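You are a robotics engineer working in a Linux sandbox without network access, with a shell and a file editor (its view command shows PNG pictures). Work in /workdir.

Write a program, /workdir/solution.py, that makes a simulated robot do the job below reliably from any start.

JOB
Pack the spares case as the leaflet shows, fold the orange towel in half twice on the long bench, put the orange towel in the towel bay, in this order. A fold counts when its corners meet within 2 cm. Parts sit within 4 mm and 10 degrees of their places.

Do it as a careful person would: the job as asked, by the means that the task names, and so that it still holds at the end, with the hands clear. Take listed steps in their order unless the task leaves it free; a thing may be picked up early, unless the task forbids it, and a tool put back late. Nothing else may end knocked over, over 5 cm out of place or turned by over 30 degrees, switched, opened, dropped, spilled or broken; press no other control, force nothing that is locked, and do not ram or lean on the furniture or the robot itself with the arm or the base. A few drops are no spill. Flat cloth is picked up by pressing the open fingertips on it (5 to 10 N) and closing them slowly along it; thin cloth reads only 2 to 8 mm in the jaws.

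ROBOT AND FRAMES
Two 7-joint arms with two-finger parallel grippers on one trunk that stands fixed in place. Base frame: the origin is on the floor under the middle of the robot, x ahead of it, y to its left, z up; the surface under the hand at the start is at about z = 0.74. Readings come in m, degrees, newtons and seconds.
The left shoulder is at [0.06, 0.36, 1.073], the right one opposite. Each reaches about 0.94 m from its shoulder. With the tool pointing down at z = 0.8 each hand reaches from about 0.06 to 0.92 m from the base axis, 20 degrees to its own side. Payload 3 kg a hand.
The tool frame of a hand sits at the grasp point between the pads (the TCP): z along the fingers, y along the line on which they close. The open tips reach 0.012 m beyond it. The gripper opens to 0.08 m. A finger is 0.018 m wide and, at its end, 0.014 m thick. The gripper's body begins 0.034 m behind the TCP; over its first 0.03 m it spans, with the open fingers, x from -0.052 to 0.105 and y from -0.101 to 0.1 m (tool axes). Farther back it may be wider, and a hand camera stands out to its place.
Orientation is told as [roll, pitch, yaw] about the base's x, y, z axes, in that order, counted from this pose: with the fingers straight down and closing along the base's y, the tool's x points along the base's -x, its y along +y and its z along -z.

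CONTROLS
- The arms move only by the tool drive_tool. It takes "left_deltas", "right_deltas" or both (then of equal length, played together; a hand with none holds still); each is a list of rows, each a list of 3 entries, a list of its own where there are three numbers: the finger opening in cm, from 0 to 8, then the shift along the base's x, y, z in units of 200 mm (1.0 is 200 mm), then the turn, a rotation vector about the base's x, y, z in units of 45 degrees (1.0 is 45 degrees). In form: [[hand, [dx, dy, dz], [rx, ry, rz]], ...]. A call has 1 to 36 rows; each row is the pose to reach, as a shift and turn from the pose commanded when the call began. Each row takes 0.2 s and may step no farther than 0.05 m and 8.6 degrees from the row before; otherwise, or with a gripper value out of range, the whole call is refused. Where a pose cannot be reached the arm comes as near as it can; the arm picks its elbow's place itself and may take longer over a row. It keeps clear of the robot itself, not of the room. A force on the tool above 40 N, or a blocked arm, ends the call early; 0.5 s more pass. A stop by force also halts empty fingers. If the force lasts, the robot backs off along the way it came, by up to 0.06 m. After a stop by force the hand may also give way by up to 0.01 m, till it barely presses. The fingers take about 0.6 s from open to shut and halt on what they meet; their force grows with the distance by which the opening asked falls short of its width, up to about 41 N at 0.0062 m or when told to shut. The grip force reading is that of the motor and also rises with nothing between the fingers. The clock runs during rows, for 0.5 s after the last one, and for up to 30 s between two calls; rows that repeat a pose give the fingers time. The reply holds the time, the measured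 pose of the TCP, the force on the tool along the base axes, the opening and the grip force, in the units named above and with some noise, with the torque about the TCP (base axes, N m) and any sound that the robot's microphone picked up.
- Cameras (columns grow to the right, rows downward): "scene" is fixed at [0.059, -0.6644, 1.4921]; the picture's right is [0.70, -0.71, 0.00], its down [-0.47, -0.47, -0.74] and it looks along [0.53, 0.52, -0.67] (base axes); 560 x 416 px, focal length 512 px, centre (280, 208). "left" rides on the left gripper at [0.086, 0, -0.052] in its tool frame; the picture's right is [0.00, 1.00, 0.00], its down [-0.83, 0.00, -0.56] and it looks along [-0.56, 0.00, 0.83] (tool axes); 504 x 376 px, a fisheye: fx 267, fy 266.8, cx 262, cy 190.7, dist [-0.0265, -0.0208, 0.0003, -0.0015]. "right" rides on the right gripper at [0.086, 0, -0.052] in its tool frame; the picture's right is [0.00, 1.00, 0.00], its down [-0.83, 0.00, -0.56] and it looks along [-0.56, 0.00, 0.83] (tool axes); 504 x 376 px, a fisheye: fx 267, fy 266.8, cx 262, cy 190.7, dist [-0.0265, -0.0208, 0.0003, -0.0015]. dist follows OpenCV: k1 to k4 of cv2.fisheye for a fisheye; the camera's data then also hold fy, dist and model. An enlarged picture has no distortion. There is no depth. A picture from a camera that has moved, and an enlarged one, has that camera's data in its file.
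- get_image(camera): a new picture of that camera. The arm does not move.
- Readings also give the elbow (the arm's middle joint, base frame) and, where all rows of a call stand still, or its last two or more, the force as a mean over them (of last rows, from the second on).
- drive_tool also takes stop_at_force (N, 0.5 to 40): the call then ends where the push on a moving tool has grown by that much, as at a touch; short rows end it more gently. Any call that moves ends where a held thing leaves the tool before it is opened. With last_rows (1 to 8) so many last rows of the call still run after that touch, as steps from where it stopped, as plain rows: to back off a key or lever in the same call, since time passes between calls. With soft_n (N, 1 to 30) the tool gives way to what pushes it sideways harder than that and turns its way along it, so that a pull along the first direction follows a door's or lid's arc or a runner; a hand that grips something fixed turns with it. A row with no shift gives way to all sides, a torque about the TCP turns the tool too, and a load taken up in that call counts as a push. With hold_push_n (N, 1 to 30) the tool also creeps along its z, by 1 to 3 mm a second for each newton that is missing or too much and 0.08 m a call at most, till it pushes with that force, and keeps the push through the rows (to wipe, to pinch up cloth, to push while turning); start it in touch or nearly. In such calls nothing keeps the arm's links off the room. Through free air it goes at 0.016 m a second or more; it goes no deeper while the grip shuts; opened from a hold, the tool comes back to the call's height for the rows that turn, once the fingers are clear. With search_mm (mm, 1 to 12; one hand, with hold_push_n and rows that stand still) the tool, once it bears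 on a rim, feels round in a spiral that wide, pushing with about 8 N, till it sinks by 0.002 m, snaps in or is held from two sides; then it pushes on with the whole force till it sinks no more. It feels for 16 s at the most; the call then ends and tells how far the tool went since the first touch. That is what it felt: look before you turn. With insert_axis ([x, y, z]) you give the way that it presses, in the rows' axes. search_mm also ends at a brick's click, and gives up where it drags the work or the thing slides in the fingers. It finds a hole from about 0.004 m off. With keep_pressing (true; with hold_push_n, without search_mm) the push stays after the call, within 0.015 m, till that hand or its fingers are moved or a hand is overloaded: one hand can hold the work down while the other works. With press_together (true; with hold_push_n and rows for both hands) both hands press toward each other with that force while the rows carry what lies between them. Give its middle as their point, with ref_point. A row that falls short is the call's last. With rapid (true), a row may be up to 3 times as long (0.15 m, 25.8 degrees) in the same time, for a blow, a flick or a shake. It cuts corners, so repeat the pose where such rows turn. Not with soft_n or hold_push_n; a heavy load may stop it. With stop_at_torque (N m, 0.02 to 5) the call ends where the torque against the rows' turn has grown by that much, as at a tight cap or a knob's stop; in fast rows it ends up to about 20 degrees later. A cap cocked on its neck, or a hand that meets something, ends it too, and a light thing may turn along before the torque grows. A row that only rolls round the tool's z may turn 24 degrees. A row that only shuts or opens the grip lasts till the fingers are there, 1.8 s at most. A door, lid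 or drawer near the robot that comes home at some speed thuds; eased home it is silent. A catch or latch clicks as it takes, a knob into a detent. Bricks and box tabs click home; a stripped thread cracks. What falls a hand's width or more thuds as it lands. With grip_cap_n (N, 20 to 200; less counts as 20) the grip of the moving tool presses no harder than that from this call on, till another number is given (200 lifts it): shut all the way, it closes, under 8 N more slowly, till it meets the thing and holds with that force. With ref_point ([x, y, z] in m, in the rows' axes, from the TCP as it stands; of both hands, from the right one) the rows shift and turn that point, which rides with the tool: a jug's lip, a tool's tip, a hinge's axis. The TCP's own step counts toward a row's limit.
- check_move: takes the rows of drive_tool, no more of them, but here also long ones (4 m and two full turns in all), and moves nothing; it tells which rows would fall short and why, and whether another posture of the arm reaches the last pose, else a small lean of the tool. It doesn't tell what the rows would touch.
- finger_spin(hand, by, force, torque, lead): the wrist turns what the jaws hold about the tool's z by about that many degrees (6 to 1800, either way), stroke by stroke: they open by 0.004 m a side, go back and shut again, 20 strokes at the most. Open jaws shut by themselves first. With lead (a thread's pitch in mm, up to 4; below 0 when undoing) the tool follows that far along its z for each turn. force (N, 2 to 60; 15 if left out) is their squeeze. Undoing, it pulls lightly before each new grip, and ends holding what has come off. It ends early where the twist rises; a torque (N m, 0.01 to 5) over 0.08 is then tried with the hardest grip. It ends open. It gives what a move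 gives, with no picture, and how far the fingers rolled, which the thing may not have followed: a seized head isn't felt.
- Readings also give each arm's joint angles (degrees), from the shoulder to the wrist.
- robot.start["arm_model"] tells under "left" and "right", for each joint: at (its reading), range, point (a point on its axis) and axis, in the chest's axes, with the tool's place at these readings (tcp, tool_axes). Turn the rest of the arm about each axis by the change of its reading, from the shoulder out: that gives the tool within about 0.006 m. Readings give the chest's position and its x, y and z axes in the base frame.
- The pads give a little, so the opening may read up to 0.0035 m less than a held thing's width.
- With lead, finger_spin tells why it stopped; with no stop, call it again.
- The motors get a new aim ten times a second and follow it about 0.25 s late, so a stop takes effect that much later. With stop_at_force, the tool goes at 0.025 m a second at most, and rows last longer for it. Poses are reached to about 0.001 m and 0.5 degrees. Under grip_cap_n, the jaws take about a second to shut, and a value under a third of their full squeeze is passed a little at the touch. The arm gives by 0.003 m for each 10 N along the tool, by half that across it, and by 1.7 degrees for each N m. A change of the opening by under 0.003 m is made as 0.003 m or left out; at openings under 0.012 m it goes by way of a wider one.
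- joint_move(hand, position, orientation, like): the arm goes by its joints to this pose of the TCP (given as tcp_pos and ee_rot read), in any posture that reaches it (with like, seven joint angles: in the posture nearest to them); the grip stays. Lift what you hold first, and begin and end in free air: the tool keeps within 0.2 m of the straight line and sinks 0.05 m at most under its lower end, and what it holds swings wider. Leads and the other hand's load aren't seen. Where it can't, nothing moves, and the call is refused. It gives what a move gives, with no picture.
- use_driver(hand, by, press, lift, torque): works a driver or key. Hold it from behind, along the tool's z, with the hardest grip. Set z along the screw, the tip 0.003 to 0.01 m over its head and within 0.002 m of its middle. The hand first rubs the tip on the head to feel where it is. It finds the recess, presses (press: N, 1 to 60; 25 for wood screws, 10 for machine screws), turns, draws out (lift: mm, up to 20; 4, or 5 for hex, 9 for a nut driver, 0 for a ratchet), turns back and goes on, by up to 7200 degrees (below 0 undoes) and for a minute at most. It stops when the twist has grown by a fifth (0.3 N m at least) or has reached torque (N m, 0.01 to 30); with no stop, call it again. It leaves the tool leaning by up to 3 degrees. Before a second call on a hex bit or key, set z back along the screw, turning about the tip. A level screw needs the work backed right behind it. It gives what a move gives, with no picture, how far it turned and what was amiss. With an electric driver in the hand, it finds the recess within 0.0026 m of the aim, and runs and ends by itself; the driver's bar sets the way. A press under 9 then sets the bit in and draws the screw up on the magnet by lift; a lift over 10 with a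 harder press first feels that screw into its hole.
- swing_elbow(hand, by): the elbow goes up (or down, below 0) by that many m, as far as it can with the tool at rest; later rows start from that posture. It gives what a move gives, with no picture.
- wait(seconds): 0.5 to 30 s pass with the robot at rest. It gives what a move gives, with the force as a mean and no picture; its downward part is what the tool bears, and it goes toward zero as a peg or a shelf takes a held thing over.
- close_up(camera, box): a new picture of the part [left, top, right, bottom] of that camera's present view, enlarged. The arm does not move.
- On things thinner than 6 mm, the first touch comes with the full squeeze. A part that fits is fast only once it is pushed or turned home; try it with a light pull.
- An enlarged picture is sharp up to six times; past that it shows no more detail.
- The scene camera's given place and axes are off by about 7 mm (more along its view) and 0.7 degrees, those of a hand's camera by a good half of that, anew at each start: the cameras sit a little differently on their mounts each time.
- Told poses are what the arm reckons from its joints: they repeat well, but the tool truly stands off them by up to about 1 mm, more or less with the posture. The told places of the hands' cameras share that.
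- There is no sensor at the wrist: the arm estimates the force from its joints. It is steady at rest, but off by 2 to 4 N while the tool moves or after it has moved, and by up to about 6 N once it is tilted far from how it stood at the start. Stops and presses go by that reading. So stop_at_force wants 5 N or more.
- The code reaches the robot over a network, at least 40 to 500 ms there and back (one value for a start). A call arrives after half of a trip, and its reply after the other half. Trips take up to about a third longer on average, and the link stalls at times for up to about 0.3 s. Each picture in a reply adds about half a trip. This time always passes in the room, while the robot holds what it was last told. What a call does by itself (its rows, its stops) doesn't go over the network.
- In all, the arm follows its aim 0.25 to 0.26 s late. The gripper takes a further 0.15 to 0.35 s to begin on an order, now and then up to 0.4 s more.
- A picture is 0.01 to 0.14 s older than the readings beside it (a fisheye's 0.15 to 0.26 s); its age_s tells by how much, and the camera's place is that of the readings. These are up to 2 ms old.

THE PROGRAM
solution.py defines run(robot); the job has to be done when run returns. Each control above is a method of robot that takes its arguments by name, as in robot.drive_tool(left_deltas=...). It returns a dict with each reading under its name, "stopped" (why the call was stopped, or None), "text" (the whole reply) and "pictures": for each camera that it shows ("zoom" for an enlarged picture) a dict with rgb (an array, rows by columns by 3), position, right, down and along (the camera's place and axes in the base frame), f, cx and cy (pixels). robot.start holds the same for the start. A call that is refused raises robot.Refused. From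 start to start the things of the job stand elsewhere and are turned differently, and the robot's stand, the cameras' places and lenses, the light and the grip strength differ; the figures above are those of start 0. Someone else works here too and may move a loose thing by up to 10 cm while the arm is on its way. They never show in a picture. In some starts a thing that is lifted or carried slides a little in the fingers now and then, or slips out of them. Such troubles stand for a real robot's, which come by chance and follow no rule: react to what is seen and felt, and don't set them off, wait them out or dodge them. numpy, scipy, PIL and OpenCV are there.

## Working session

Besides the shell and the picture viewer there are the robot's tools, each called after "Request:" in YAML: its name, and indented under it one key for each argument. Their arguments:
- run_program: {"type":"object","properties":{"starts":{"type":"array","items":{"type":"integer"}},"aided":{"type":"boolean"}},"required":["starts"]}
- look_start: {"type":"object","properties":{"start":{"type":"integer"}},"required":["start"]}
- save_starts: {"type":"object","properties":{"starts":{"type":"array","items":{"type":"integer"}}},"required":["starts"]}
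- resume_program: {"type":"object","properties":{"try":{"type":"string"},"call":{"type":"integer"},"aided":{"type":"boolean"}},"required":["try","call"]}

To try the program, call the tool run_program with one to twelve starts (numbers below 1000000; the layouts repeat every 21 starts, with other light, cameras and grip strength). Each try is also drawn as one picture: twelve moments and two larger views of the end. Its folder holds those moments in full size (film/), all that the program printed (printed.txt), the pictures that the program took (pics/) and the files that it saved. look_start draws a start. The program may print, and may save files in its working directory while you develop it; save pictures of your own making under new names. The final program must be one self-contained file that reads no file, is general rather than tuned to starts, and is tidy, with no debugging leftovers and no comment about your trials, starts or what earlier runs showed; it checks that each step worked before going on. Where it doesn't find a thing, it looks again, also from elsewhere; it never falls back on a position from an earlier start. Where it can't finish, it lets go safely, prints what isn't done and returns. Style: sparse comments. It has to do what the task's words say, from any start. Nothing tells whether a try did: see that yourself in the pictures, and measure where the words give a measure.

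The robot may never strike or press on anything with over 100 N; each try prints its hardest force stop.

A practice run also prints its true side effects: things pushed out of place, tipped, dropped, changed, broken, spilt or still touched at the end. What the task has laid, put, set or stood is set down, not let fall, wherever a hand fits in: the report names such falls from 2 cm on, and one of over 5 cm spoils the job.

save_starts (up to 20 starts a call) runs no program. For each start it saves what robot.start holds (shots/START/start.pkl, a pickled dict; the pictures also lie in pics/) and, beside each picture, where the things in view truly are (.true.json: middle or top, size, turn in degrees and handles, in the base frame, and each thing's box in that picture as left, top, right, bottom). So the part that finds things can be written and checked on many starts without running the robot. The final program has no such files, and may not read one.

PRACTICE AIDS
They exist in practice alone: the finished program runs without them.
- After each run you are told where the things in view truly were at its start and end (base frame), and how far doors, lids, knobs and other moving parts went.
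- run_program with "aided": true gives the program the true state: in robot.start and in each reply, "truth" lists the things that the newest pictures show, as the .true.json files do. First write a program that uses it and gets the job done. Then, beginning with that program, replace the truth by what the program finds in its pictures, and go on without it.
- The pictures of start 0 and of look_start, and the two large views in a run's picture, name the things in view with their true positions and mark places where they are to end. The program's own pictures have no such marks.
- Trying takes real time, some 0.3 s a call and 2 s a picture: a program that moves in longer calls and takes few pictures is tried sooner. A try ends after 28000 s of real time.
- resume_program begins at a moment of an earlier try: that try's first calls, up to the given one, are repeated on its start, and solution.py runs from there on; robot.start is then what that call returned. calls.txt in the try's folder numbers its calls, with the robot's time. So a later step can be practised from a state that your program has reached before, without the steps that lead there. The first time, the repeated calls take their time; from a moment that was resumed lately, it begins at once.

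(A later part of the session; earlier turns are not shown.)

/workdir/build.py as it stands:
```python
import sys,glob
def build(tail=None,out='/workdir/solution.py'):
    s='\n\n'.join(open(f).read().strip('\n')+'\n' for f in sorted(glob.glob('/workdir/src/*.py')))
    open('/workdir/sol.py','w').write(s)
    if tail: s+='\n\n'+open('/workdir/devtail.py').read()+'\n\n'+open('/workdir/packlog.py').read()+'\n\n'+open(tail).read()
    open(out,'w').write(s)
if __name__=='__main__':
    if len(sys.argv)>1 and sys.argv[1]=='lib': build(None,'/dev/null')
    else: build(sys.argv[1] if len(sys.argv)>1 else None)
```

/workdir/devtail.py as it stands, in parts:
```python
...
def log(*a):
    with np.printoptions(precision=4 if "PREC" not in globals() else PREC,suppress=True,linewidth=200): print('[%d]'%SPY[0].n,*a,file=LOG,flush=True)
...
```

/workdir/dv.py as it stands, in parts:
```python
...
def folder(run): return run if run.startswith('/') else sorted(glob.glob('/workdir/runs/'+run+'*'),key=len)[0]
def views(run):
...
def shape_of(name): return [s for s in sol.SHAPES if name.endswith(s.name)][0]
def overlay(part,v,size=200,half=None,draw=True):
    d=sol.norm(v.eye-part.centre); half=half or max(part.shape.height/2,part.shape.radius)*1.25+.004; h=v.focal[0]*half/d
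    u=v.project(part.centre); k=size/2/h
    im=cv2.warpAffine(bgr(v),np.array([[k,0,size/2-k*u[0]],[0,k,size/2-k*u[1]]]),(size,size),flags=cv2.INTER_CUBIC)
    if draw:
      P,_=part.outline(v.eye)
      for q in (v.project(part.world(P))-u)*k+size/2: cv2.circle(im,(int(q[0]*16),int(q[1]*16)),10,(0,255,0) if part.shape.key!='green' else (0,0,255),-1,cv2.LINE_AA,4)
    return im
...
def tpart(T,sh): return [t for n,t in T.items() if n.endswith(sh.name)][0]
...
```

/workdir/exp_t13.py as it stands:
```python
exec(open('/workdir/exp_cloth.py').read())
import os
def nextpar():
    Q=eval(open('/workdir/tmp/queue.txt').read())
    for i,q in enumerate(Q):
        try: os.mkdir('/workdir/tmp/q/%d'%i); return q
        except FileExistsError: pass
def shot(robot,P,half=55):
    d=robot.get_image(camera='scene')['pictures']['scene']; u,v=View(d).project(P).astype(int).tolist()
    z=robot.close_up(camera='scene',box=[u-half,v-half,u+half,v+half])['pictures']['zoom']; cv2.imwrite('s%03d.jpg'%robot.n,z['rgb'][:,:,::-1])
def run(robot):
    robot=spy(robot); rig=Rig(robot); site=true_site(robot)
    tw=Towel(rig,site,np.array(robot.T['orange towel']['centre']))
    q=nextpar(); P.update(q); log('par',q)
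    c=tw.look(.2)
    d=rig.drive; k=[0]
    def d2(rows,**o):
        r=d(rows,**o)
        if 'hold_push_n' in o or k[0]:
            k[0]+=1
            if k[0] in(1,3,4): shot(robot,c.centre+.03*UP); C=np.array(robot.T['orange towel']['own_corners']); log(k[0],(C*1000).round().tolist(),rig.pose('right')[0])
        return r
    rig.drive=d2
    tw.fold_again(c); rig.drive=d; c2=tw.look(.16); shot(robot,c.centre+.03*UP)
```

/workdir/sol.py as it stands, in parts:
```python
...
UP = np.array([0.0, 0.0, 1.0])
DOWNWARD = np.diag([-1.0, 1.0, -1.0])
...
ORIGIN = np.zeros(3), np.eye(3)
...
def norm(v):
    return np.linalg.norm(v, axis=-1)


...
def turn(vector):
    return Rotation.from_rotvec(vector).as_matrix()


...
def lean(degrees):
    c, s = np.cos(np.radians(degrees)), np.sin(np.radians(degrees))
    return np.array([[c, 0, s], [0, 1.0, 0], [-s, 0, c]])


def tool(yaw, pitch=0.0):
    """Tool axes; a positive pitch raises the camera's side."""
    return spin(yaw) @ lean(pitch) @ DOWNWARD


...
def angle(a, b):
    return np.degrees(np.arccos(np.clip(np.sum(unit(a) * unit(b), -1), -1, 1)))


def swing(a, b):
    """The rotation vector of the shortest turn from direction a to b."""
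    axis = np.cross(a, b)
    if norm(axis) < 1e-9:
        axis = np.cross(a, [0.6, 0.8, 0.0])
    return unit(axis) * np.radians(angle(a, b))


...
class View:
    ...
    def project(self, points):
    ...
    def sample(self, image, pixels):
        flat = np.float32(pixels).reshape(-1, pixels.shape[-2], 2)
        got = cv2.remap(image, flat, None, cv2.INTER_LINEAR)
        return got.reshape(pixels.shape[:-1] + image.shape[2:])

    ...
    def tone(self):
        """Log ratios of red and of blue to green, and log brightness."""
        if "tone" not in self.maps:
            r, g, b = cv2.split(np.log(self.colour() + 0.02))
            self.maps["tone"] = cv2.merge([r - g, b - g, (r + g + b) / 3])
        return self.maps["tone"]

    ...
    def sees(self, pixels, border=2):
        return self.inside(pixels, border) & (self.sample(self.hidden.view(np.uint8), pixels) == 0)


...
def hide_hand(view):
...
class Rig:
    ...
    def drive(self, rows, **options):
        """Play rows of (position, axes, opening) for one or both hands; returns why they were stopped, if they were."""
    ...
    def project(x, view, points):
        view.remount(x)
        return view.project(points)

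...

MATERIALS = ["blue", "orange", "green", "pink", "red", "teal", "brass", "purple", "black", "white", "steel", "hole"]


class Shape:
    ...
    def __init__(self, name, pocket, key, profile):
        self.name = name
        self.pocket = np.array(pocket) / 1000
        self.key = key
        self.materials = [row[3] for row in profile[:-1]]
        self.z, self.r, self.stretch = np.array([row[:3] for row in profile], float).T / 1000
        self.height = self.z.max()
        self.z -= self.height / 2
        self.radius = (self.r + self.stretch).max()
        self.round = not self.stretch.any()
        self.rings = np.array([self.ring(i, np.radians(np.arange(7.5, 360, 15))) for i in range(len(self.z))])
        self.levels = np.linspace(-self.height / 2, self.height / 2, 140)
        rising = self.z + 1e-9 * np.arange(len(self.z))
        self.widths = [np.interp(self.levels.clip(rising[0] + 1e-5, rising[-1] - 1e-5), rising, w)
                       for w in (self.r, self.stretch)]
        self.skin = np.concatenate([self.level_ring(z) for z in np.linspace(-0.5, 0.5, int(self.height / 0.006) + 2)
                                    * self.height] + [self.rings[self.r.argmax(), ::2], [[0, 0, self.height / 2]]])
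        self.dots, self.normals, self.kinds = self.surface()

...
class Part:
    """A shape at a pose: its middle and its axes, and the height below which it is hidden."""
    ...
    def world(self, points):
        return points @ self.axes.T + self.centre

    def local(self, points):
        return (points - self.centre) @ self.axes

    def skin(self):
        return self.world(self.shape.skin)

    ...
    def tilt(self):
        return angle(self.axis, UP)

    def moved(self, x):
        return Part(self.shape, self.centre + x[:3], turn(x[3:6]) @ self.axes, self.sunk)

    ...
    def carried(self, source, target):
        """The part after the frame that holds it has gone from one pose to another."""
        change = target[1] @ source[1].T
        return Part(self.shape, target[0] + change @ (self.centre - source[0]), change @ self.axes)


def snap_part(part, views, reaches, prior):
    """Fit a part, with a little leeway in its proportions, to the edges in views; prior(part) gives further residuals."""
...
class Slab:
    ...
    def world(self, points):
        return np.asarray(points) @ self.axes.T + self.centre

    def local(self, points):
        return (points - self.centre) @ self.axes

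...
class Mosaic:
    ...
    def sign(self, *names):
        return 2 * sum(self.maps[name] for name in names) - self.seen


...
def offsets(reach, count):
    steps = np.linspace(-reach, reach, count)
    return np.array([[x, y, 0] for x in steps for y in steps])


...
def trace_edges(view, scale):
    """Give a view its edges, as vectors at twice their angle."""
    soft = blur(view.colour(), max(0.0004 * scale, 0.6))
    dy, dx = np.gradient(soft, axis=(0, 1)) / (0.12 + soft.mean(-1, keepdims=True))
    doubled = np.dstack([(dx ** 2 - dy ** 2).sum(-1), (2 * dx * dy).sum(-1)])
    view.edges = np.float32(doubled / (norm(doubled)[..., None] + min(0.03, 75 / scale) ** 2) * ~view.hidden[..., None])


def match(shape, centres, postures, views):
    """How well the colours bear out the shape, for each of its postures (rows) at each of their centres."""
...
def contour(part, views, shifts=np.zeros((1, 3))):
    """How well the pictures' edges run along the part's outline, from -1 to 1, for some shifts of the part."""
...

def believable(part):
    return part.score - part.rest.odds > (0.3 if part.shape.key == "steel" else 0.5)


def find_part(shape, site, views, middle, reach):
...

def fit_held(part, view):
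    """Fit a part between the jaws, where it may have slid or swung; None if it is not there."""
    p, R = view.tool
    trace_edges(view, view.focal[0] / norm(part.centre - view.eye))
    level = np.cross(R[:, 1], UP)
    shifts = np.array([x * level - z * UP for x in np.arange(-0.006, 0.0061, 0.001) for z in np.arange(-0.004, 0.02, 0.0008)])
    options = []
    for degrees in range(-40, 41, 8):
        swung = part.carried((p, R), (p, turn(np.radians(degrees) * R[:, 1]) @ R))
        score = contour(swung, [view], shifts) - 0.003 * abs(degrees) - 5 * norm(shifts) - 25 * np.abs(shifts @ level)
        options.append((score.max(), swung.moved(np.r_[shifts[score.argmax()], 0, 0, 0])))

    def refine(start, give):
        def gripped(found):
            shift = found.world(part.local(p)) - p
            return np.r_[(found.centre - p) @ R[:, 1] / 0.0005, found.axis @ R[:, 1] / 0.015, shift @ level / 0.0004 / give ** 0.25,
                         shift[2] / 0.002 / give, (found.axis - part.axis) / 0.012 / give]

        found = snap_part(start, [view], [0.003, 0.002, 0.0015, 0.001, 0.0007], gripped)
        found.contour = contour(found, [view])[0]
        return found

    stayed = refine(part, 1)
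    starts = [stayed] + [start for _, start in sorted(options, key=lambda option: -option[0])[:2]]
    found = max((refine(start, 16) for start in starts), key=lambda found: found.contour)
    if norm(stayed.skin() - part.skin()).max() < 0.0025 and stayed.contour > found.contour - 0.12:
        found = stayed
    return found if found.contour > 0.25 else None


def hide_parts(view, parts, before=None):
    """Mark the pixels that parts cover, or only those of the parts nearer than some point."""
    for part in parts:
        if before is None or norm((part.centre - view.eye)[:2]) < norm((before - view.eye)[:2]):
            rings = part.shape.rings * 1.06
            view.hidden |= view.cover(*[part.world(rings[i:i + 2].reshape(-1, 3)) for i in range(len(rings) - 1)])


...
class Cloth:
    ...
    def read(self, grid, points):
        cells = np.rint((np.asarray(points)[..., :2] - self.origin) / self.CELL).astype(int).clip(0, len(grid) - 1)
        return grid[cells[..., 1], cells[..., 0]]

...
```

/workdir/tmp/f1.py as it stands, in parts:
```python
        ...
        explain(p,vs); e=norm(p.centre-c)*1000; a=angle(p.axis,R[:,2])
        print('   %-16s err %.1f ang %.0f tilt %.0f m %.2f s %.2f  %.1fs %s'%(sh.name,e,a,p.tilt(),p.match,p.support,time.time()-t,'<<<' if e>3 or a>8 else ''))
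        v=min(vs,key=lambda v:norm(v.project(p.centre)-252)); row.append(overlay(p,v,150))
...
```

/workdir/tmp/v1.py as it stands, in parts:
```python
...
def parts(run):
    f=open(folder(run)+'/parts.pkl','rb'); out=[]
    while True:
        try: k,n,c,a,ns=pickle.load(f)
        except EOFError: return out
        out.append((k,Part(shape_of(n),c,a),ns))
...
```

```bash
cd /workdir; cat src/60_cloth.py src/15_calibrate.py; cat exp_t21.py
```

```text
# ---------------------------------------------------------------- seeing the towel

class Corner:
    """A tip of the towel's outline: the directions and lengths of its two edges, and how like a real corner it is."""

    def __init__(self, point, ways, lengths, score):
        self.point, self.ways, self.lengths, self.score = point, ways, lengths, score
        self.inward = unit(ways[0] + ways[1])


class Cloth:
    """The towel from above: its outline, and its height over the bench from the parallax of its weave."""
    CELL, HALF, PITCH = 0.00125, 0.27, 0.002

    def __init__(self, views, middle, level):
        self.views = views
        steps = np.arange(-self.HALF, self.HALF, self.CELL)
        self.origin = middle[:2] - self.HALF
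        self.xy = np.dstack(np.meshgrid(middle[0] + steps, middle[1] + steps))
        votes, sights, bench, weaves = 0, 0, True, []
        for view in views:
            pixels = view.project(self.plane(level))
            seen = view.sees(pixels)
            tone = view.tone() - wood_tone(view.sample(view.tone(), pixels)[seen])
            orange = (tone[..., 0] > 0.15) & (tone[..., 1] < 0.05) & (tone[..., 1] > -0.75)
            wood = norm(tone[..., :2]) < 0.1
            plain = ndimage.binary_erosion(orange, iterations=3) | ndimage.binary_erosion(wood, iterations=5)
            grey = np.log(np.float32(view.rgb).mean(-1) + 5)
            weaves.append(np.tanh((blur(grey, 0.7) - blur(grey, 2.2)) / 0.015) * (plain & ~view.hidden))
            votes += seen * view.sample(np.float32(orange), pixels)
            sights += seen
            bench &= seen & (view.sample(np.float32(wood), pixels) > 0.5)
        mask = cv2.morphologyEx(np.uint8(votes > 0.6 * sights), cv2.MORPH_OPEN, np.ones((3, 3)))
        contours, _ = cv2.findContours(mask, cv2.RETR_EXTERNAL, cv2.CHAIN_APPROX_NONE)
        contour = max(contours, key=cv2.contourArea, default=None)
        self.area = 0 if contour is None else cv2.contourArea(contour) * self.CELL ** 2
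        if self.area < 0.004:
            raise Trouble("the towel is not in sight")
        self.mask = cv2.drawContours(np.zeros_like(mask), [contour], 0, 1, -1) > 0
        self.whole = not (ndimage.binary_dilation(self.mask, iterations=3) & ~ndimage.binary_erosion(sights > 0)).any()
        self.centre = at(self.xy[self.mask].mean(0), BENCH)
        self.outline = self.trace(self.origin + contour[:, 0] * self.CELL)
        self.height = self.relief(views, weaves, ndimage.binary_erosion(bench, iterations=16))
        self.corners = self.find_corners()

    def plane(self, height):
        return np.dstack([self.xy, np.full(self.xy.shape[:2], BENCH + height)])

    def trace(self, points):
        """Evenly spaced points, anticlockwise."""
        if cv2.contourArea(np.float32(points), True) < 0:
            points = points[::-1]
        points = ndimage.gaussian_filter1d(points, 1.2, axis=0, mode="wrap")
        run = np.r_[0, np.cumsum(norm(np.diff(points, axis=0)))]
        even = np.arange(0, run[-1], self.PITCH)
        return np.c_[np.interp(even, run, points[:, 0]), np.interp(even, run, points[:, 1]), np.full(len(even), BENCH)]

    def relief(self, views, weaves, wood):
        levels = np.arange(-0.008, 0.052, 0.0015)
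        match = []
        for level in levels:
            layers = [view.sample(weave, view.project(self.plane(level))) for view, weave in zip(views, weaves)]
            power = sum(layer ** 2 for layer in layers)
            agreement = blur(sum(layers) ** 2 - power, 3.2) / (blur(power, 3.2) + 0.05)
            match.append(agreement + 0.7 * blur(agreement, 8))
        match = np.array(match)
        fine = np.arange(levels[0], 0.008, 0.0002)
        on_wood = ndimage.map_coordinates(match[:, wood].sum(1), [(fine - levels[0]) / 0.0015])
        return ndimage.median_filter(levels[match.argmax(0)], 5) - fine[on_wood.argmax()]

    def read(self, grid, points):
        cells = np.rint((np.asarray(points)[..., :2] - self.origin) / self.CELL).astype(int).clip(0, len(grid) - 1)
        return grid[cells[..., 1], cells[..., 0]]

    def find_corners(self):
        line = self.outline
        ahead, behind = (unit(np.roll(line, -k, axis=0) - line) for k in (11, -11))
        tip = np.where(np.cross(ahead, behind)[:, 2] > 0, angle(ahead, behind), 180)
        corners = []
        for i in np.nonzero((tip < 128) & (tip == ndimage.minimum_filter1d(tip, 17, mode="wrap")))[0]:
            sides = [line[(i + sign * np.arange(140)) % len(line)] for sign in (1, -1)]
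            ways = [unit(side[13:20].mean(0) - side[3:8].mean(0)) for side in sides]
            point = line[i] - 0.001 * unit(ways[0] + ways[1])
            lengths, rough = [], 0
            for side, way, sign in zip(sides, ways, (1, -1)):
                along = unit(side[8:] - side[:-8])
                bent = angle(along[2:], unit(side[10:] - point)) > 28
                lengths.append(norm(side[(bent.argmax() if bent.any() else 130) + 6] - point))
                rough += np.abs((side[2:20] - point) @ np.cross(UP, way)).mean()
            patch = [point + a * ways[0] + b * ways[1] for a in (0.01, 0.02, 0.03) for b in (0.01, 0.02, 0.03)]
            thick = max(np.median(self.read(self.height, patch)) - 0.007, 0)
            score = np.exp(-((angle(*ways) - 90) / 20) ** 2 - (rough / 0.006) ** 2) / (1 + (thick / 0.005) ** 2)
            corners.append(Corner(point, ways, lengths, score))
        return corners

    def quad(self):
        """Corners of the four straight sides that fit the outline, and how far the outline strays from them."""
        line = self.outline[:, :2]
        box = cv2.boxPoints(cv2.minAreaRect(np.float32(line))).astype(float)
        sides = []
        for a, b in zip(box, np.roll(box, -1, axis=0)):
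            along = unit(b - a)
            run, off = (line - a) @ along / norm(b - a), np.abs((line - a) @ [-along[1], along[0]])
            near = line[(run > 0.1) & (run < 0.9) & (off < 0.03)]
            if len(near) < 10:
                return np.c_[box, np.full(4, BENCH)], 1.0
            vx, vy, x, y = cv2.fitLine(np.float32(near), cv2.DIST_L1, 0, 1e-4, 1e-3).ravel()
            sides.append([-vy, vx, vx * y - vy * x])
        sides = np.array(sides, float)
        corners = np.array([np.linalg.lstsq(sides[[i - 1, i], :2], sides[[i - 1, i], 2])[0] for i in range(4)])
        stray = max(norm(line - corners[:, None]).min(1).max(), np.abs(line @ sides[:, :2].T - sides[:, 2]).min(1).max())
        return np.c_[corners, np.full(4, BENCH)], stray

    def top_edge(self, origin, inward, along):
        """How far inward from a point the edge of the top layer lies: the first line met on the way out."""
        depths, slants = np.arange(0.07, -0.014, -0.0005), np.linspace(-0.35, 0.35, 15)
        run = np.linspace(0.008, 0.034, 30)
        points = origin + (depths[:, None] + slants[:, None, None] * run)[..., None] * inward + run[:, None] * along
        strength = 0
        for view in self.views:
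            tone = view.sample(view.tone(), view.project(points)).mean(2)
            strength += (ndimage.gaussian_filter1d(tone, 1.2, axis=1, order=1) ** 2).sum(-1)
        best = np.sqrt(strength.max(0) / len(self.views))
        peaks = (best == ndimage.maximum_filter1d(best, 13)) & (best > 0.026)
        return depths[peaks.argmax()]
# ---------------------------------------------------------------- calibrating the hand cameras on the fingers

# Straight edges of a finger as its camera sees them: two ends each, in mm, y outward from the pad's face.
FINGER_EDGES = np.array([
    [[7.35, 2.0, 10.4], [7.4, 13.0, 10.45]],
    [[-8.7, 2.0, -5.7], [-8.75, 9.0, -5.8]],
    [[8.35, 9.4, -4.5], [8.3, 9.4, 7.0]],
    [[8.55, 14.45, -4.5], [8.55, 14.35, 7.0]],
    [[-7.35, 8.05, -5.8], [7.65, 8.25, -5.75]],
    [[8.9, 16.5, -7.5], [10.0, 24.55, -21.3]],
    [[-9.3, 10.55, -7.75], [-10.3, 19.45, -22.5]],
]) / 1000


def finger_outline(view):
    p, R = view.tool
    t = np.linspace(0, 1, 10)[:, None]
    start, run = FINGER_EDGES[:, :1], np.diff(FINGER_EDGES, axis=1)
    points = (start + t * run).reshape(-1, 3) + [0, view.opening / 2, 0]
    tangents = np.repeat(unit(run[:, 0]), len(t), axis=0)
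    return np.r_[points, points * [1, -1, 1]] @ R.T + p, np.r_[tangents, tangents * [1, -1, 1]] @ R.T


def fit_mount(views):
    """The error of a camera's told place and axes, and how well the fingers bear it out."""
    shifts = np.array(list(itertools.product(np.arange(-0.012, 0.0121, 0.0012), repeat=3)))
    score = np.zeros(len(shifts))
    for view in views:
        view.remount(np.zeros(6))
        view.hidden[:] = False
        points, tangents = (a[::3] for a in finger_outline(view))
        normals = unit(view.project(points + 1e-4 * tangents) - view.project(points))[:, ::-1] * [1, -1]
        soft = cv2.GaussianBlur(view.colour(), (0, 0), 2.0)
        pixels = view.project(points - (shifts @ view.axes.T)[:, None])
        a, b = view.sample(soft, pixels + 3 * normals), view.sample(soft, pixels - 3 * normals)
        score += np.minimum(norm(a - b) / (0.12 + 0.5 * (a + b).mean(-1)), 0.6).mean(1)

    def project(x, view, points):
        view.remount(x)
        return view.project(points)

    mount, support = snap(np.r_[shifts[score.argmax()], 0, 0, 0], views,
                          lambda x, view: (*finger_outline(view), 0.105), project,
                          [0.002, 0.0015, 0.001, 0.0007], lambda x: np.r_[x[:3] / 0.004, x[3:] / 0.004])
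    return mount, mean_support(support)


def calibrate(rig):
    views = {hand: [] for hand in SIDE}
    for opening in (0.08, 0.045, 0.01):
        rig.set_grip(SIDE, [opening] * 4)
        for hand in SIDE:
            p, R = rig.pose(hand)
            views[hand].append(rig.look(hand, p - 0.008 * R[:, 2], opening / 2 + 0.028))
    rig.set_grip(SIDE, [0.08] * 3)
    for hand in SIDE:
        rig.mount[hand], _ = fit_mount(views[hand])
exec(open('/workdir/exp_t13.py').read())
def run(robot):
    robot=spy(robot); rig=Rig(robot); site=true_site(robot); rig.park('right'); P.update(nextpar()); log(P)
    tw=Towel(rig,site,None); way=unit([-.968,-.2506,0]); side=-np.cross(UP,way)
    def cs():
        robot.get_image(camera='scene'); robot.get_image(camera='left'); return np.array(robot.T['orange towel']['own_corners'])
    C=cs(); order=np.argsort(C[:,2]); o=at(C[order[0]],BENCH)
    def st(tag):
        C=cs()[order]; Q=(C-o)@spin(heading(way))*1000
        log(tag,' '.join('(%d %d %d)'%tuple(q) for q in Q),'MAX %d'%norm(Q[:,None,:2]-Q[:,:2]).max(),rig.opening('left')); shot(robot,o-.06*way-.06*side+.02*UP); return C
    lf=tw.let_flop
    def lf2(*a): st('pulled'); return lf(*a)
    tw.let_flop=lf2
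    for k in range(2):
        C=st('before'); c=at(C[:3].mean(0),BENCH)+.002*way+.003*side
        if k and norm(C[:,None,:2]-C[:,:2]).max()<.017: return
        tw.tug(c,-way,-side,(c-C[3])@way-.001,(c-C[3])@side-.002)
    st('end')
```

```bash
cd /workdir; cat > tmp/h1.py <<'E'
# rebuild the predicted in-hand pose for first 'held' views after a pick
import sys,re,ast; sys.path.insert(0,'/workdir')
from tmp.v1 import *
import sol
def cases(run):
    F=folder(run); V={v.n:v for v in views(run)}; P=parts(run); L=open(F+'/log.txt').read().split('\n')
    D={}
    for l in open(F+'/drive.txt'):
        m=re.match(r"(\d+) \S+ \d+ \[\('(.)', \d+, (\[.*?\]), (\[.*?\]), (\[.*?\]), ([0-9.]+)",l)
        if m: D[int(m[1])]=(np.array(ast.literal_eval(m[3])),Rotation.from_euler('xyz',ast.literal_eval(m[4]),degrees=True).as_matrix()@DOWNWARD,float(m[6]))
    out=[]; pick=None
    for l in L:
        m=re.match(r'\[(\d+)\]\s+(\w+)',l)
        if not m: continue
        n=int(m[1])
        if m[2]=='PLAN': plan=l
        if m[2]=='picked':
            found=[p for k,p,ns in P if len(ns)==1 and ns[0]<n and k in('confirm','find')][-1]; p,R,_=D[n]
            sq=swing(found.axis, found.axis - R[:, 1] * (found.axis @ R[:, 1]))
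            pick=found.moved(np.r_[R[:, 1] * ((p - found.centre) @ R[:, 1]), sq]).carried((p, R), ORIGIN)
        if m[2]=='held' and pick is not None:
            v=V[n]; hide_hand(v); out.append((run,n,pick.carried(ORIGIN,v.tool),v,tpart(v.truth,pick.shape),'case' in plan)); pick=None
    return out
if __name__=='__main__':
    C=sum([cases(r) for r in ('055_start8','056_start10','056_start12','056_start1')],[])
    for c in C: c[3].data=None
    pickle.dump(C,open('/workdir/tmp/held.pkl','wb'))
    for run,n,p,v,t,case in C: print(run[4:],n,p.shape.name[:10],v.hand[0],case,'handtilt %.0f'%angle(v.tool[1][:,2],-UP),'pred err',np.round((p.centre-t['centre'])*1000,1),'tilt %.1f'%p.tilt(),t['tilt'])
E
python3 tmp/h1.py
```

```text
Traceback (most recent call last):
  File "/workdir/tmp/h1.py", line 25, in <module>
    C=sum([cases(r) for r in ('055_start8','056_start10','056_start12','056_start1')],[])
           ~~~~~^^^
  File "/workdir/tmp/h1.py", line 18, in cases
    found=[p for k,p,ns in P if len(ns)==1 and ns[0]<n and k in('confirm','find')][-1]; p,R,_=D[n]
                                                                                              ~^^^
KeyError: 39
```

```bash
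cd /workdir; grep -E '^39 ' runs/055_start8/drive.txt | cut -c1-200; sed -i 's/r"(\\d+) \\S+ \\d+ \\\[/r"(\\d+) \\S+ (?:\\d+ )?\\[/' tmp/h1.py; python3 tmp/h1.py
```

```text
39 80.2 [('r', 2, [0.6996, 0.1882, 0.7793], [0.4, 23.6, -134.9], [1.8, 0.0, 0.3], 0.04, 27.9, [25.2, 73.7, 26.0, 56.0, -35.7, 32.7, -170.1])] {}  
start8 43 line spool r True handtilt 24 pred err [ 1.1  0.5 -0.2] tilt 0.4 1
start8 62 seal pot r True handtilt 0 pred err [ 0.5  0.  -0.5] tilt 0.1 0
start8 81 grease pot r True handtilt 0 pred err [0.2 0.1 0.1] tilt 0.3 1
start8 210 marker bea r True handtilt 12 pred err [-0.3  0.3  1.7] tilt 0.1 0
start8 237 defog bott r True handtilt 0 pred err [-1.1 -1.3  1.3] tilt 0.1 0
start8 257 defog bott r True handtilt 0 pred err [0.  0.1 2.2] tilt 0.5 8
start8 276 defog bott r True handtilt 0 pred err [-0.2 -0.5  3.9] tilt 0.2 7
start8 296 valve inse r True handtilt 0 pred err [-0.2 -0.1  0.9] tilt 0.1 1
start8 331 valve inse r True handtilt 0 pred err [-0.5 -0.8  0.8] tilt 0.2 1
start8 350 valve inse r True handtilt 12 pred err [-0.6  4.  -2.6] tilt 0.7 15
start8 406 valve stop r True handtilt 0 pred err [-0.5 -0.2 -0.1] tilt 0.3 0
start8 425 valve stop r True handtilt 1 pred err [-0.7  1.2  1.6] tilt 0.7 17
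start10 41 seal pot r False handtilt 70 pred err [-0.2  0.2  1.4] tilt 0.5 1
start10 52 seal pot r True handtilt 0 pred err [-0.3  1.2 -0.7] tilt 0.3 1
start10 67 mouthpiece l False handtilt 62 pred err [-0.1 -0.3  1.7] tilt 0.4 2
start10 97 mouthpiece l False handtilt 55 pred err [ 1.7 -1.8  2.9] tilt 0.2 9
start10 112 mouthpiece r True handtilt 0 pred err [0.  0.1 0.5] tilt 0.2 2
start10 128 defog bott l False handtilt 70 pred err [-2.1 -1.   2.2] tilt 0.1 2
start10 158 defog bott l False handtilt 62 pred err [-1.5 -1.4  1. ] tilt 0.1 1
start10 180 defog bott r True handtilt 0 pred err [-0.4  0.2  0.1] tilt 0.2 0
start10 193 inflator n r True handtilt 0 pred err [-0.2  1.1  0.7] tilt 0.2 1
start10 213 torch batt l False handtilt 0 pred err [-2.7  0.8  2.7] tilt 89.9 94
start10 232 torch batt l False handtilt 0 pred err [-0.2  0.3  1.8] tilt 90.2 86
start10 251 torch batt l False handtilt 15 pred err [ 0.1 -0.5  1.1] tilt 89.9 88
start10 282 torch batt l False handtilt 0 pred err [ 0.7 -0.5  1.2] tilt 89.8 89
start10 301 torch batt l False handtilt 0 pred err [ 1.3 -0.5 -0.3] tilt 89.7 90
start10 320 torch batt l False handtilt 0 pred err [0.3 0.2 0.4] tilt 89.7 89
start10 340 torch batt l False handtilt 0 pred err [ 0.4 -0.9 -0.2] tilt 90.0 89
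start12 41 mouthpiece r True handtilt 0 pred err [-0.2 -1.   1. ] tilt 0.4 3
start12 75 mouthpiece r True handtilt 0 pred err [0.3 0.5 0.7] tilt 0.2 1
start12 89 marker bea r False handtilt 0 pred err [ 0.1 -0.3 -0.2] tilt 89.9 92
start12 109 marker bea l False handtilt 15 pred err [0.4 0.3 1.7] tilt 89.5 86
start12 129 marker bea r False handtilt 0 pred err [ 1.  -0.7  0.6] tilt 90.3 92
start12 149 marker bea l False handtilt 0 pred err [-0.5  0.1  0.7] tilt 90.1 89
start12 170 marker bea r False handtilt 0 pred err [ 0.5 -0.1 -0.1] tilt 90.1 91
start12 192 marker bea r False handtilt 62 pred err [ 0.8 -0.5  0. ] tilt 0.5 2
start12 203 marker bea r True handtilt 0 pred err [0.5 0.4 0.6] tilt 0.3 0
start12 228 inflator n r False handtilt 55 pred err [ 1.3 -0.8 -0.7] tilt 0.2 0
start12 239 inflator n r True handtilt 0 pred err [-0.8 -0.9  0.5] tilt 0.2 1
start12 256 torch batt r False handtilt 40 pred err [1.7 0.6 4.3] tilt 0.3 3
start12 267 torch batt r True handtilt 0 pred err [-0.5 -0.1 -0.2] tilt 0.3 0
start1 42 seal pot l False handtilt 0 pred err [ 0.2 -1.6 -0.1] tilt 90.2 89
start1 61 seal pot l False handtilt 0 pred err [ 0.3 -2.   0.2] tilt 90.2 88
start1 82 seal pot r False handtilt 0 pred err [ 0.  -1.4 -1. ] tilt 89.9 90
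start1 103 seal pot l False handtilt 0 pred err [ 0.4 -1.9 -1.1] tilt 89.8 88
start1 138 seal pot l False handtilt 0 pred err [ 0.2 -1.3  0.3] tilt 90.1 87
start1 157 seal pot l False handtilt 0 pred err [ 0.6 -1.8 -0.5] tilt 90.3 88
start1 178 seal pot r False handtilt 0 pred err [ 0.  -1.8 -0.3] tilt 89.8 90
start1 191 mouthpiece r True handtilt 12 pred err [-0.4 -1.4  0.6] tilt 0.3 2
start1 276 defog bott l False handtilt 0 pred err [1.3 0.1 1.9] tilt 90.2 92
start1 296 defog bott l False handtilt 0 pred err [0.3 0.3 1.3] tilt 90.0 91
start1 315 defog bott l False handtilt 0 pred err [1.4 0.1 1.3] tilt 89.9 92
start1 335 defog bott l False handtilt 0 pred err [ 0.5 -0.4 -0.2] tilt 90.0 90
start1 354 defog bott l False handtilt 0 pred err [ 1.5 -0.2  1.5] tilt 90.1 92
start1 373 defog bott l False handtilt 0 pred err [ 1.2 -0.1 -0.4] tilt 90.0 89
start1 392 defog bott l False handtilt 0 pred err [ 0.5 -0.3  1.8] tilt 89.5 86
start1 436 valve inse l False handtilt 62 pred err [ 0.8  0.7 -0.3] tilt 0.1 1
start1 448 valve inse r True handtilt 0 pred err [-0.9 -0.   0.4] tilt 0.2 0
start1 461 valve stop r False handtilt 70 pred err [-0.6  0.7  1.2] tilt 0.4 1
start1 472 valve stop r True handtilt 0 pred err [-1.5  0.3  0.9] tilt 0.4 0
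```

```bash
cd /workdir; python3 - <<'E'
s=open('src/20_shapes.py').read()
s=s.replace("        return (points - self.centre) @ self.axes\n","        return (points - self.centre) @ np.linalg.inv(self.axes).T\n")
s=s.replace("        self.round = not self.stretch.any()\n","        self.round = not self.stretch.any()\n        self.soft = key == \"pink\"\n")
open('src/20_shapes.py','w').write(s)
s=open('src/40_finding.py').read()
a=s.index('def fit_held'); b=s.index('def hide_parts')
new='''def fit_held(part, view, squeeze):
    """Fit a part between the jaws, where it may have slid or swung; None if it is not there."""
    p, R = view.tool
    scale = 1 - (1 - squeeze) * np.abs(R[:, 1] @ part.axes).round()
    part = Part(part.shape, part.centre, part.axes * scale)
    trace_edges(view, view.focal[0] / norm(part.centre - view.eye))
    level = np.cross(R[:, 1], UP)
    shifts = np.array([x * level - z * UP for x in np.arange(-0.006, 0.0061, 0.001) for z in np.arange(-0.004, 0.02, 0.0008)])
    options = []
    for degrees in range(-40, 41, 8):
        swung = part.carried((p, R), (p, turn(np.radians(degrees) * R[:, 1]) @ R))
        score = contour(swung, [view], shifts) - 0.003 * abs(degrees) - 5 * norm(shifts) - 25 * np.abs(shifts @ level)
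        options.append((score.max(), swung.moved(np.r_[shifts[score.argmax()], 0, 0, 0])))

    def refine(start, give):
        def gripped(found):
            shift = found.world(part.local(p)) - p
            return np.r_[(found.centre - p) @ R[:, 1] / 0.0005, R[:, 1] @ (found.axes - part.axes) / 0.015,
                         shift @ level / 0.0004 / give ** 0.25, shift[2] / 0.002 / give, (found.axis - part.axis) / 0.012 / give]

        found = snap_part(start, [view], [0.003, 0.002, 0.0015, 0.001, 0.0007], gripped)
        found.contour = contour(found, [view])[0]
        return found

    stayed = refine(part, 1)
    starts = [stayed] + [start for _, start in sorted(options, key=lambda option: -option[0])[:2]]
    found = max((refine(start, 16) for start in starts), key=lambda found: found.contour)
    DBG.append((stayed,found,part))
    if norm(stayed.skin() - part.skin()).max() < 0.0025 and stayed.contour > found.contour - 0.12:
        found = stayed
    return Part(part.shape, found.centre, found.axes / scale) if found.contour > 0.25 else None


DBG=[]


'''
open('src/40_finding.py','w').write(s[:a]+new+s[b:])
E
python3 build.py lib
cat > tmp/h2.py <<'E'
import sys; sys.path.insert(0,'/workdir')
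from tmp.v1 import *
import sol
C=pickle.load(open('/workdir/tmp/held.pkl','rb')); ims=[]
for run,n,p,v,t,case in C:
    if 80<p.tilt() and not (n%5==0): continue
    p=Part(shape_of(p.shape.name),p.centre,p.axes); k=1
    if p.shape.soft:
        w=.023 if abs(p.axes[:,1]@v.tool[1][:,1])>.7 else .049; k=(v.opening+.0012)/w
    f=fit_held(p,v,k); a,b,q=sol.DBG[-1]
    d=lambda f:'%s t%4.1f c%.2f'%(np.round((f.centre-t['centre'])*1000).astype(int),f.tilt(),f.contour)
    print(run[9:],n,p.shape.name[:6],v.hand[0],'C' if case else 'b','%2.0f'%angle(v.tool[1][:,2],-UP),'T',t['tilt'],'| pred c%.2f'%contour(q,[v])[0],'| stay',d(a),'mv %.1f'%(norm(a.skin()-q.skin()).max()*1000),'| slid',d(b),'' if f is None else 'S' if np.allclose(f.centre,a.centre) else 'SLID')
    if p.shape.soft or angle(v.tool[1][:,2],-UP)>30: ims.append(overlay(a,v,300))
while len(ims)%5: ims.append(0*ims[0])
cv2.imwrite('/workdir/tmp/o.png',np.vstack([np.hstack(ims[i:i+5]) for i in range(0,len(ims),5)]))
E
python3 tmp/h2.py
```

```text
8 43 line s r C 24 T 1 | pred c0.77 | stay [0 0 0] t 1.3 c0.80 mv 0.8 | slid [0 0 0] t 1.7 c0.80 S
8 62 seal p r C  0 T 0 | pred c0.68 | stay [0 0 0] t 0.1 c0.73 mv 0.5 | slid [ 1  1 -1] t 0.4 c0.72 S
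8 81 grease r C  0 T 1 | pred c0.56 | stay [0 0 1] t 0.3 c0.65 mv 0.6 | slid [0 1 0] t 0.4 c0.71 S
8 210 marker r C 12 T 0 | pred c0.46 | stay [0 1 1] t 0.5 c0.55 mv 1.1 | slid [0 1 1] t 2.2 c0.64 S
8 237 defog  r C  0 T 0 | pred c0.44 | stay [-1 -1  0] t 0.4 c0.58 mv 1.5 | slid [-1  0  0] t 1.8 c0.64 S
8 257 defog  r C  0 T 8 | pred c0.32 | stay [0 0 1] t 0.7 c0.40 mv 1.4 | slid [-1  0 -1] t 7.6 c0.64 SLID
8 276 defog  r C  0 T 7 | pred c0.27 | stay [ 0 -1  2] t 0.4 c0.36 mv 1.8 | slid [ 0 -1  1] t 5.7 c0.63 SLID
8 296 valve  r C  0 T 1 | pred c0.75 | stay [0 0 1] t 0.2 c0.74 mv 0.5 | slid [0 1 1] t 0.3 c0.75 S
8 331 valve  r C  0 T 1 | pred c0.72 | stay [0 0 1] t 0.4 c0.73 mv 0.6 | slid [0 0 1] t 1.3 c0.70 S
8 350 valve  r C 12 T 15 | pred c0.32 | stay [-1  4 -3] t 0.2 c0.32 mv 0.7 | slid [-1  0  2] t16.1 c0.70 SLID
8 406 valve  r C  0 T 0 | pred c0.55 | stay [0 0 0] t 0.3 c0.59 mv 0.7 | slid [0 0 0] t 0.4 c0.59 S
8 425 valve  r C  1 T 17 | pred c0.25 | stay [0 1 1] t 0.7 c0.25 mv 0.8 | slid [0 0 2] t 6.0 c0.33 
10 41 seal p r b 70 T 1 | pred c0.37 | stay [ 0  1 -1] t 0.6 c0.52 mv 2.5 | slid [ 1  0 -4] t 5.9 c0.75 SLID
10 52 seal p r C  0 T 1 | pred c0.29 | stay [0 1 1] t 0.2 c0.68 mv 1.5 | slid [0 1 1] t 0.3 c0.68 S
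10 67 mouthp l b 62 T 2 | pred c0.48 | stay [1 0 2] t 0.6 c0.56 mv 0.8 | slid [1 0 1] t 1.2 c0.56 S
10 97 mouthp l b 55 T 9 | pred c0.17 | stay [ 2 -2  1] t 0.2 c0.28 mv 1.6 | slid [1 0 2] t 2.0 c0.56 SLID
10 112 mouthp r C  0 T 2 | pred c0.64 | stay [0 0 0] t 0.6 c0.65 mv 1.1 | slid [0 0 0] t 1.4 c0.64 S
10 128 defog  l b 70 T 2 | pred c0.26 | stay [-1 -1  2] t 0.2 c0.45 mv 0.9 | slid [0 0 6] t 7.5 c0.70 SLID
10 158 defog  l b 62 T 1 | pred c0.13 | stay [-1  0  2] t 0.5 c0.66 mv 2.1 | slid [-1  0  2] t 0.7 c0.77 S
10 180 defog  r C  0 T 0 | pred c0.65 | stay [-1  0  0] t 0.2 c0.66 mv 0.5 | slid [-1  0  1] t 0.6 c0.66 S
10 193 inflat r C  0 T 1 | pred c0.40 | stay [0 1 1] t 0.3 c0.47 mv 0.6 | slid [0 1 1] t 0.4 c0.47 S
10 320 torch  l b  0 T 89 | pred c0.57 | stay [0 1 0] t88.8 c0.61 mv 0.8 | slid [0 1 1] t87.6 c0.61 S
10 340 torch  l b  0 T 89 | pred c0.47 | stay [ 0 -1  0] t89.7 c0.50 mv 0.4 | slid [-1  0  1] t88.2 c0.56 S
12 41 mouthp r C  0 T 3 | pred c0.35 | stay [0 0 1] t 0.7 c0.40 mv 0.7 | slid [-1 -1  1] t 3.2 c0.44 S
12 75 mouthp r C  0 T 1 | pred c0.52 | stay [0 0 0] t 0.6 c0.57 mv 0.7 | slid [0 0 0] t 1.4 c0.59 S
12 170 marker r b  0 T 91 | pred c0.37 | stay [0 0 2] t90.3 c0.67 mv 2.1 | slid [0 0 2] t90.3 c0.67 S
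12 192 marker r b 62 T 2 | pred c0.37 | stay [ 0 -1 -3] t 0.3 c0.61 mv 3.3 | slid [-2  0  1] t 1.1 c0.63 SLID
12 203 marker r C  0 T 0 | pred c0.22 | stay [1 0 2] t 0.3 c0.58 mv 2.0 | slid [1 0 2] t 0.6 c0.59 S
12 228 inflat r b 55 T 0 | pred c0.15 | stay [ 1  0 -1] t 0.4 c0.15 mv 0.5 | slid [  2  -2 -21] t 1.8 c0.44 SLID
12 239 inflat r C  0 T 1 | pred c0.23 | stay [-1 -1  1] t 0.2 c0.27 mv 0.2 | slid [-1 -1  2] t 0.9 c0.38 S
12 256 torch  r b 40 T 3 | pred c0.43 | stay [2 0 2] t 0.2 c0.62 mv 2.6 | slid [3 1 1] t 2.6 c0.63 SLID
12 267 torch  r C  0 T 0 | pred c0.34 | stay [-1  0  1] t 0.7 c0.52 mv 1.7 | slid [-1 -1  2] t 0.4 c0.58 S
1 191 mouthp r C 12 T 2 | pred c0.49 | stay [ 0 -1 -1] t 0.2 c0.50 mv 1.2 | slid [ 0 -1  0] t 0.8 c0.53 S
1 315 defog  l b  0 T 92 | pred c0.27 | stay [ 2 -1  2] t90.7 c0.67 mv 1.5 | slid [ 2 -1  2] t90.7 c0.67 S
1 335 defog  l b  0 T 90 | pred c0.33 | stay [1 0 2] t90.6 c0.63 mv 2.5 | slid [1 1 2] t91.1 c0.64 S
1 436 valve  l b 62 T 1 | pred c0.45 | stay [1 0 0] t 0.1 c0.76 mv 1.1 | slid [1 0 1] t 0.7 c0.75 S
1 448 valve  r C  0 T 0 | pred c0.71 | stay [-1  1  0] t 0.3 c0.78 mv 0.8 | slid [-1  1  0] t 0.7 c0.78 S
1 461 valve  r b 70 T 1 | pred c0.39 | stay [-1  1  1] t 0.0 c0.47 mv 0.6 | slid [-1  1  1] t 1.6 c0.54 S
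1 472 valve  r C  0 T 0 | pred c0.50 | stay [-2  0  1] t 0.4 c0.50 mv 0.8 | slid [-2  0  2] t 0.5 c0.51 S
```

View /workdir/tmp/o.png

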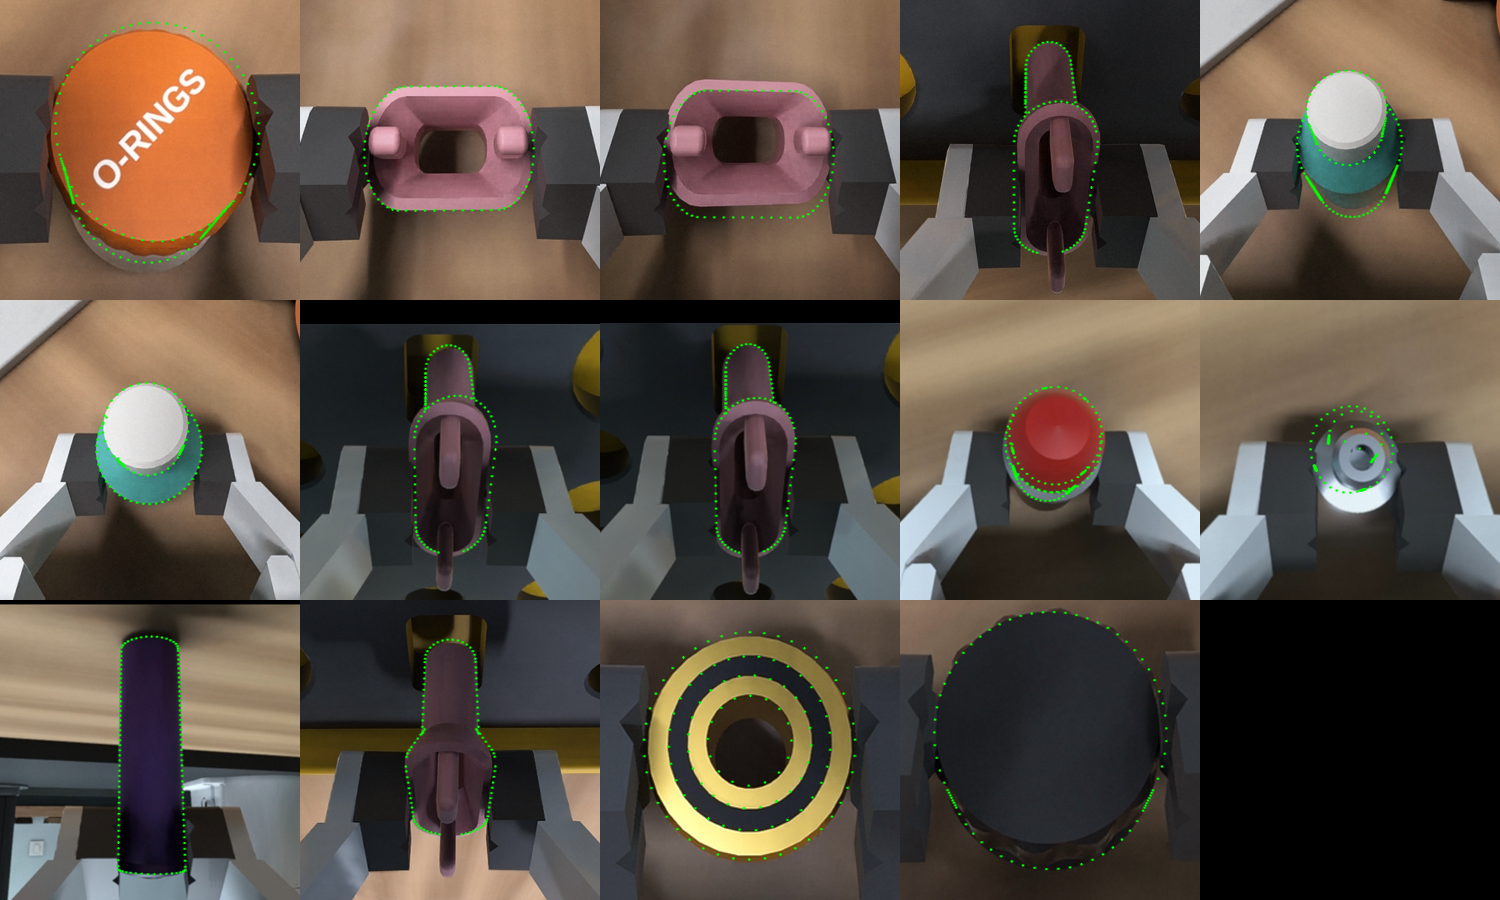

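```bash
cd /workdir; python3 - <<'E'
s=open('src/40_finding.py').read()
s=s.replace("""            return np.r_[(found.centre - p) @ R[:, 1] / 0.0005, R[:, 1] @ (found.axes - part.axes) / 0.015,
                         shift @ level / 0.0004 / give ** 0.25, shift[2] / 0.002 / give, (found.axis - part.axis) / 0.012 / give]
""","""            return np.r_[(found.centre - p) @ R[:, 1] / 0.0005, R[:, 1] @ (found.axes - part.axes) / 0.015,
                         shift @ level / (0.0004 + 0.0015 * (R[:, 2] @ level) ** 2) / give ** 0.25,
                         shift[2] / 0.002 / give, (found.axis - part.axis) / 0.012 / give]
""")
s=s.replace("""def believable(part):
    return part.score - part.rest.odds > (0.3 if part.shape.key == "steel" else 0.5)
""","""def believable(part):
    faint = part.shape.key == "steel" or (part.shape.key == "black" and part.sunk)
    return part.score - part.rest.odds > (0.3 if faint else 0.5)
""")
s=s.replace("def fit_held(part, view, squeeze):",'''def orient(part, view):
    """Turn the insert or the battery end for end if the face in sight says so: only their tops have a dark ring this small."""
    end = np.sign((view.eye - part.centre) @ part.axis)
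    face = part.world(end * part.shape.height / 2 * UP)
    if part.shape.key not in TWO_FACED or angle(view.eye - face, end * part.axis) > 62:
        return part
    t = np.radians(np.arange(0, 360, 10))
    spots = face + (offsets(0.0028, 15)[:, None] + np.multiply.outer(
        [0.0053, 0.0066, 0.0072, 0.0081], np.c_[np.cos(t), np.sin(t), 0 * t])[:, None]) @ part.axes.T
    pixels = view.project(spots)
    if view.sees(pixels).mean() < 0.9:
        return part
    rings = view.sample(view.tone()[..., 1], pixels).mean(-1)
    top = (rings[2] - rings[0]).max() > 0.25 and (rings[1] - rings[0]).max() > (rings[3] - rings[1]).max() + 0.0
    DBG.append(((rings[2] - rings[0]).max(), (rings[1] - rings[0]).max(), (rings[3] - rings[1]).max()))
    return part if top == (end > 0) else Part(part.shape, part.centre, part.axes @ lean(180), part.sunk)


def fit_held(part, view, squeeze):''')
open('src/40_finding.py','w').write(s)
s=open('src/20_shapes.py').read()
s=s.replace('''"steel", "hole"]
''','''"steel", "hole"]
TWO_FACED = "brass", "purple"
''')
open('src/20_shapes.py','w').write(s)
E
python3 build.py lib
cat > tmp/o1.py <<'E'
import sys; sys.path.insert(0,'/workdir')
from tmp.v1 import *
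import sol
ims=[]
for run in ('055_start8','056_start10','056_start12','056_start1'):
    V={v.n:v for v in views(run)}
    for k,p,ns in parts(run):
        if p.shape.key in TWO_FACED and k!='held' and (len(ns)==1):
            v=V[ns[0]]; hide_hand(v); sol.DBG.clear(); q=orient(p,v)
            end=np.sign((v.eye-p.centre)@p.axis); face=p.world(end*p.shape.height/2*UP)
            if not sol.DBG: continue
            print(len(ims),run,ns,k,p.shape.name,'ang %.0f'%angle(v.eye-face,end*p.axis),np.round(sol.DBG[0],2),'top' if (q is p)==(end>0) else 'bottom')
            im=overlay(Part(p.shape,face,p.axes),v,150,.014,False); cv2.putText(im,str(len(ims)),(2,12),0,.45,(255,255,255),1); ims.append(im)
while len(ims)%9: ims.append(0*ims[0])
cv2.imwrite('/workdir/tmp/o.png',np.vstack([np.hstack(ims[i:i+9]) for i in range(0,len(ims),9)]))
E
python3 tmp/o1.py
```

```text
0 055_start8 [289] confirm valve insert ang 34 [0.76 0.48 0.3 ] top
1 055_start8 [324] confirm valve insert ang 38 [0.8  0.5  0.32] top
2 055_start8 [341] confirm valve insert ang 26 [0.69 0.6  0.37] top
3 055_start8 [343] confirm valve insert ang 22 [0.67 0.61 0.35] top
4 056_start10 [202] end torch battery ang 48 [0.38 0.27 0.46] bottom
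5 056_start10 [205] end torch battery ang 50 [0.83 0.78 0.37] top
6 056_start12 [246] end torch battery ang 48 [0.7  0.68 0.23] top
7 056_start12 [248] end torch battery ang 49 [0.42 0.32 0.72] bottom
8 056_start12 [261] confirm torch battery ang 40 [0.68 0.59 0.22] top
9 056_start12 [272] confirm torch battery ang 40 [0.66 0.57 0.22] top
10 056_start1 [413] end valve insert ang 48 [0.86 0.61 0.33] top
11 056_start1 [415] end valve insert ang 47 [0.34 0.2  0.36] bottom
12 056_start1 [417] confirm valve insert ang 40 [0.81 0.64 0.45] top
13 056_start1 [430] confirm valve insert ang 44 [0.98 0.65 0.45] top
14 056_start1 [442] confirm valve insert ang 36 [0.87 0.59 0.26] top
15 056_start1 [453] confirm valve insert ang 36 [0.92 0.73 0.5 ] top
```

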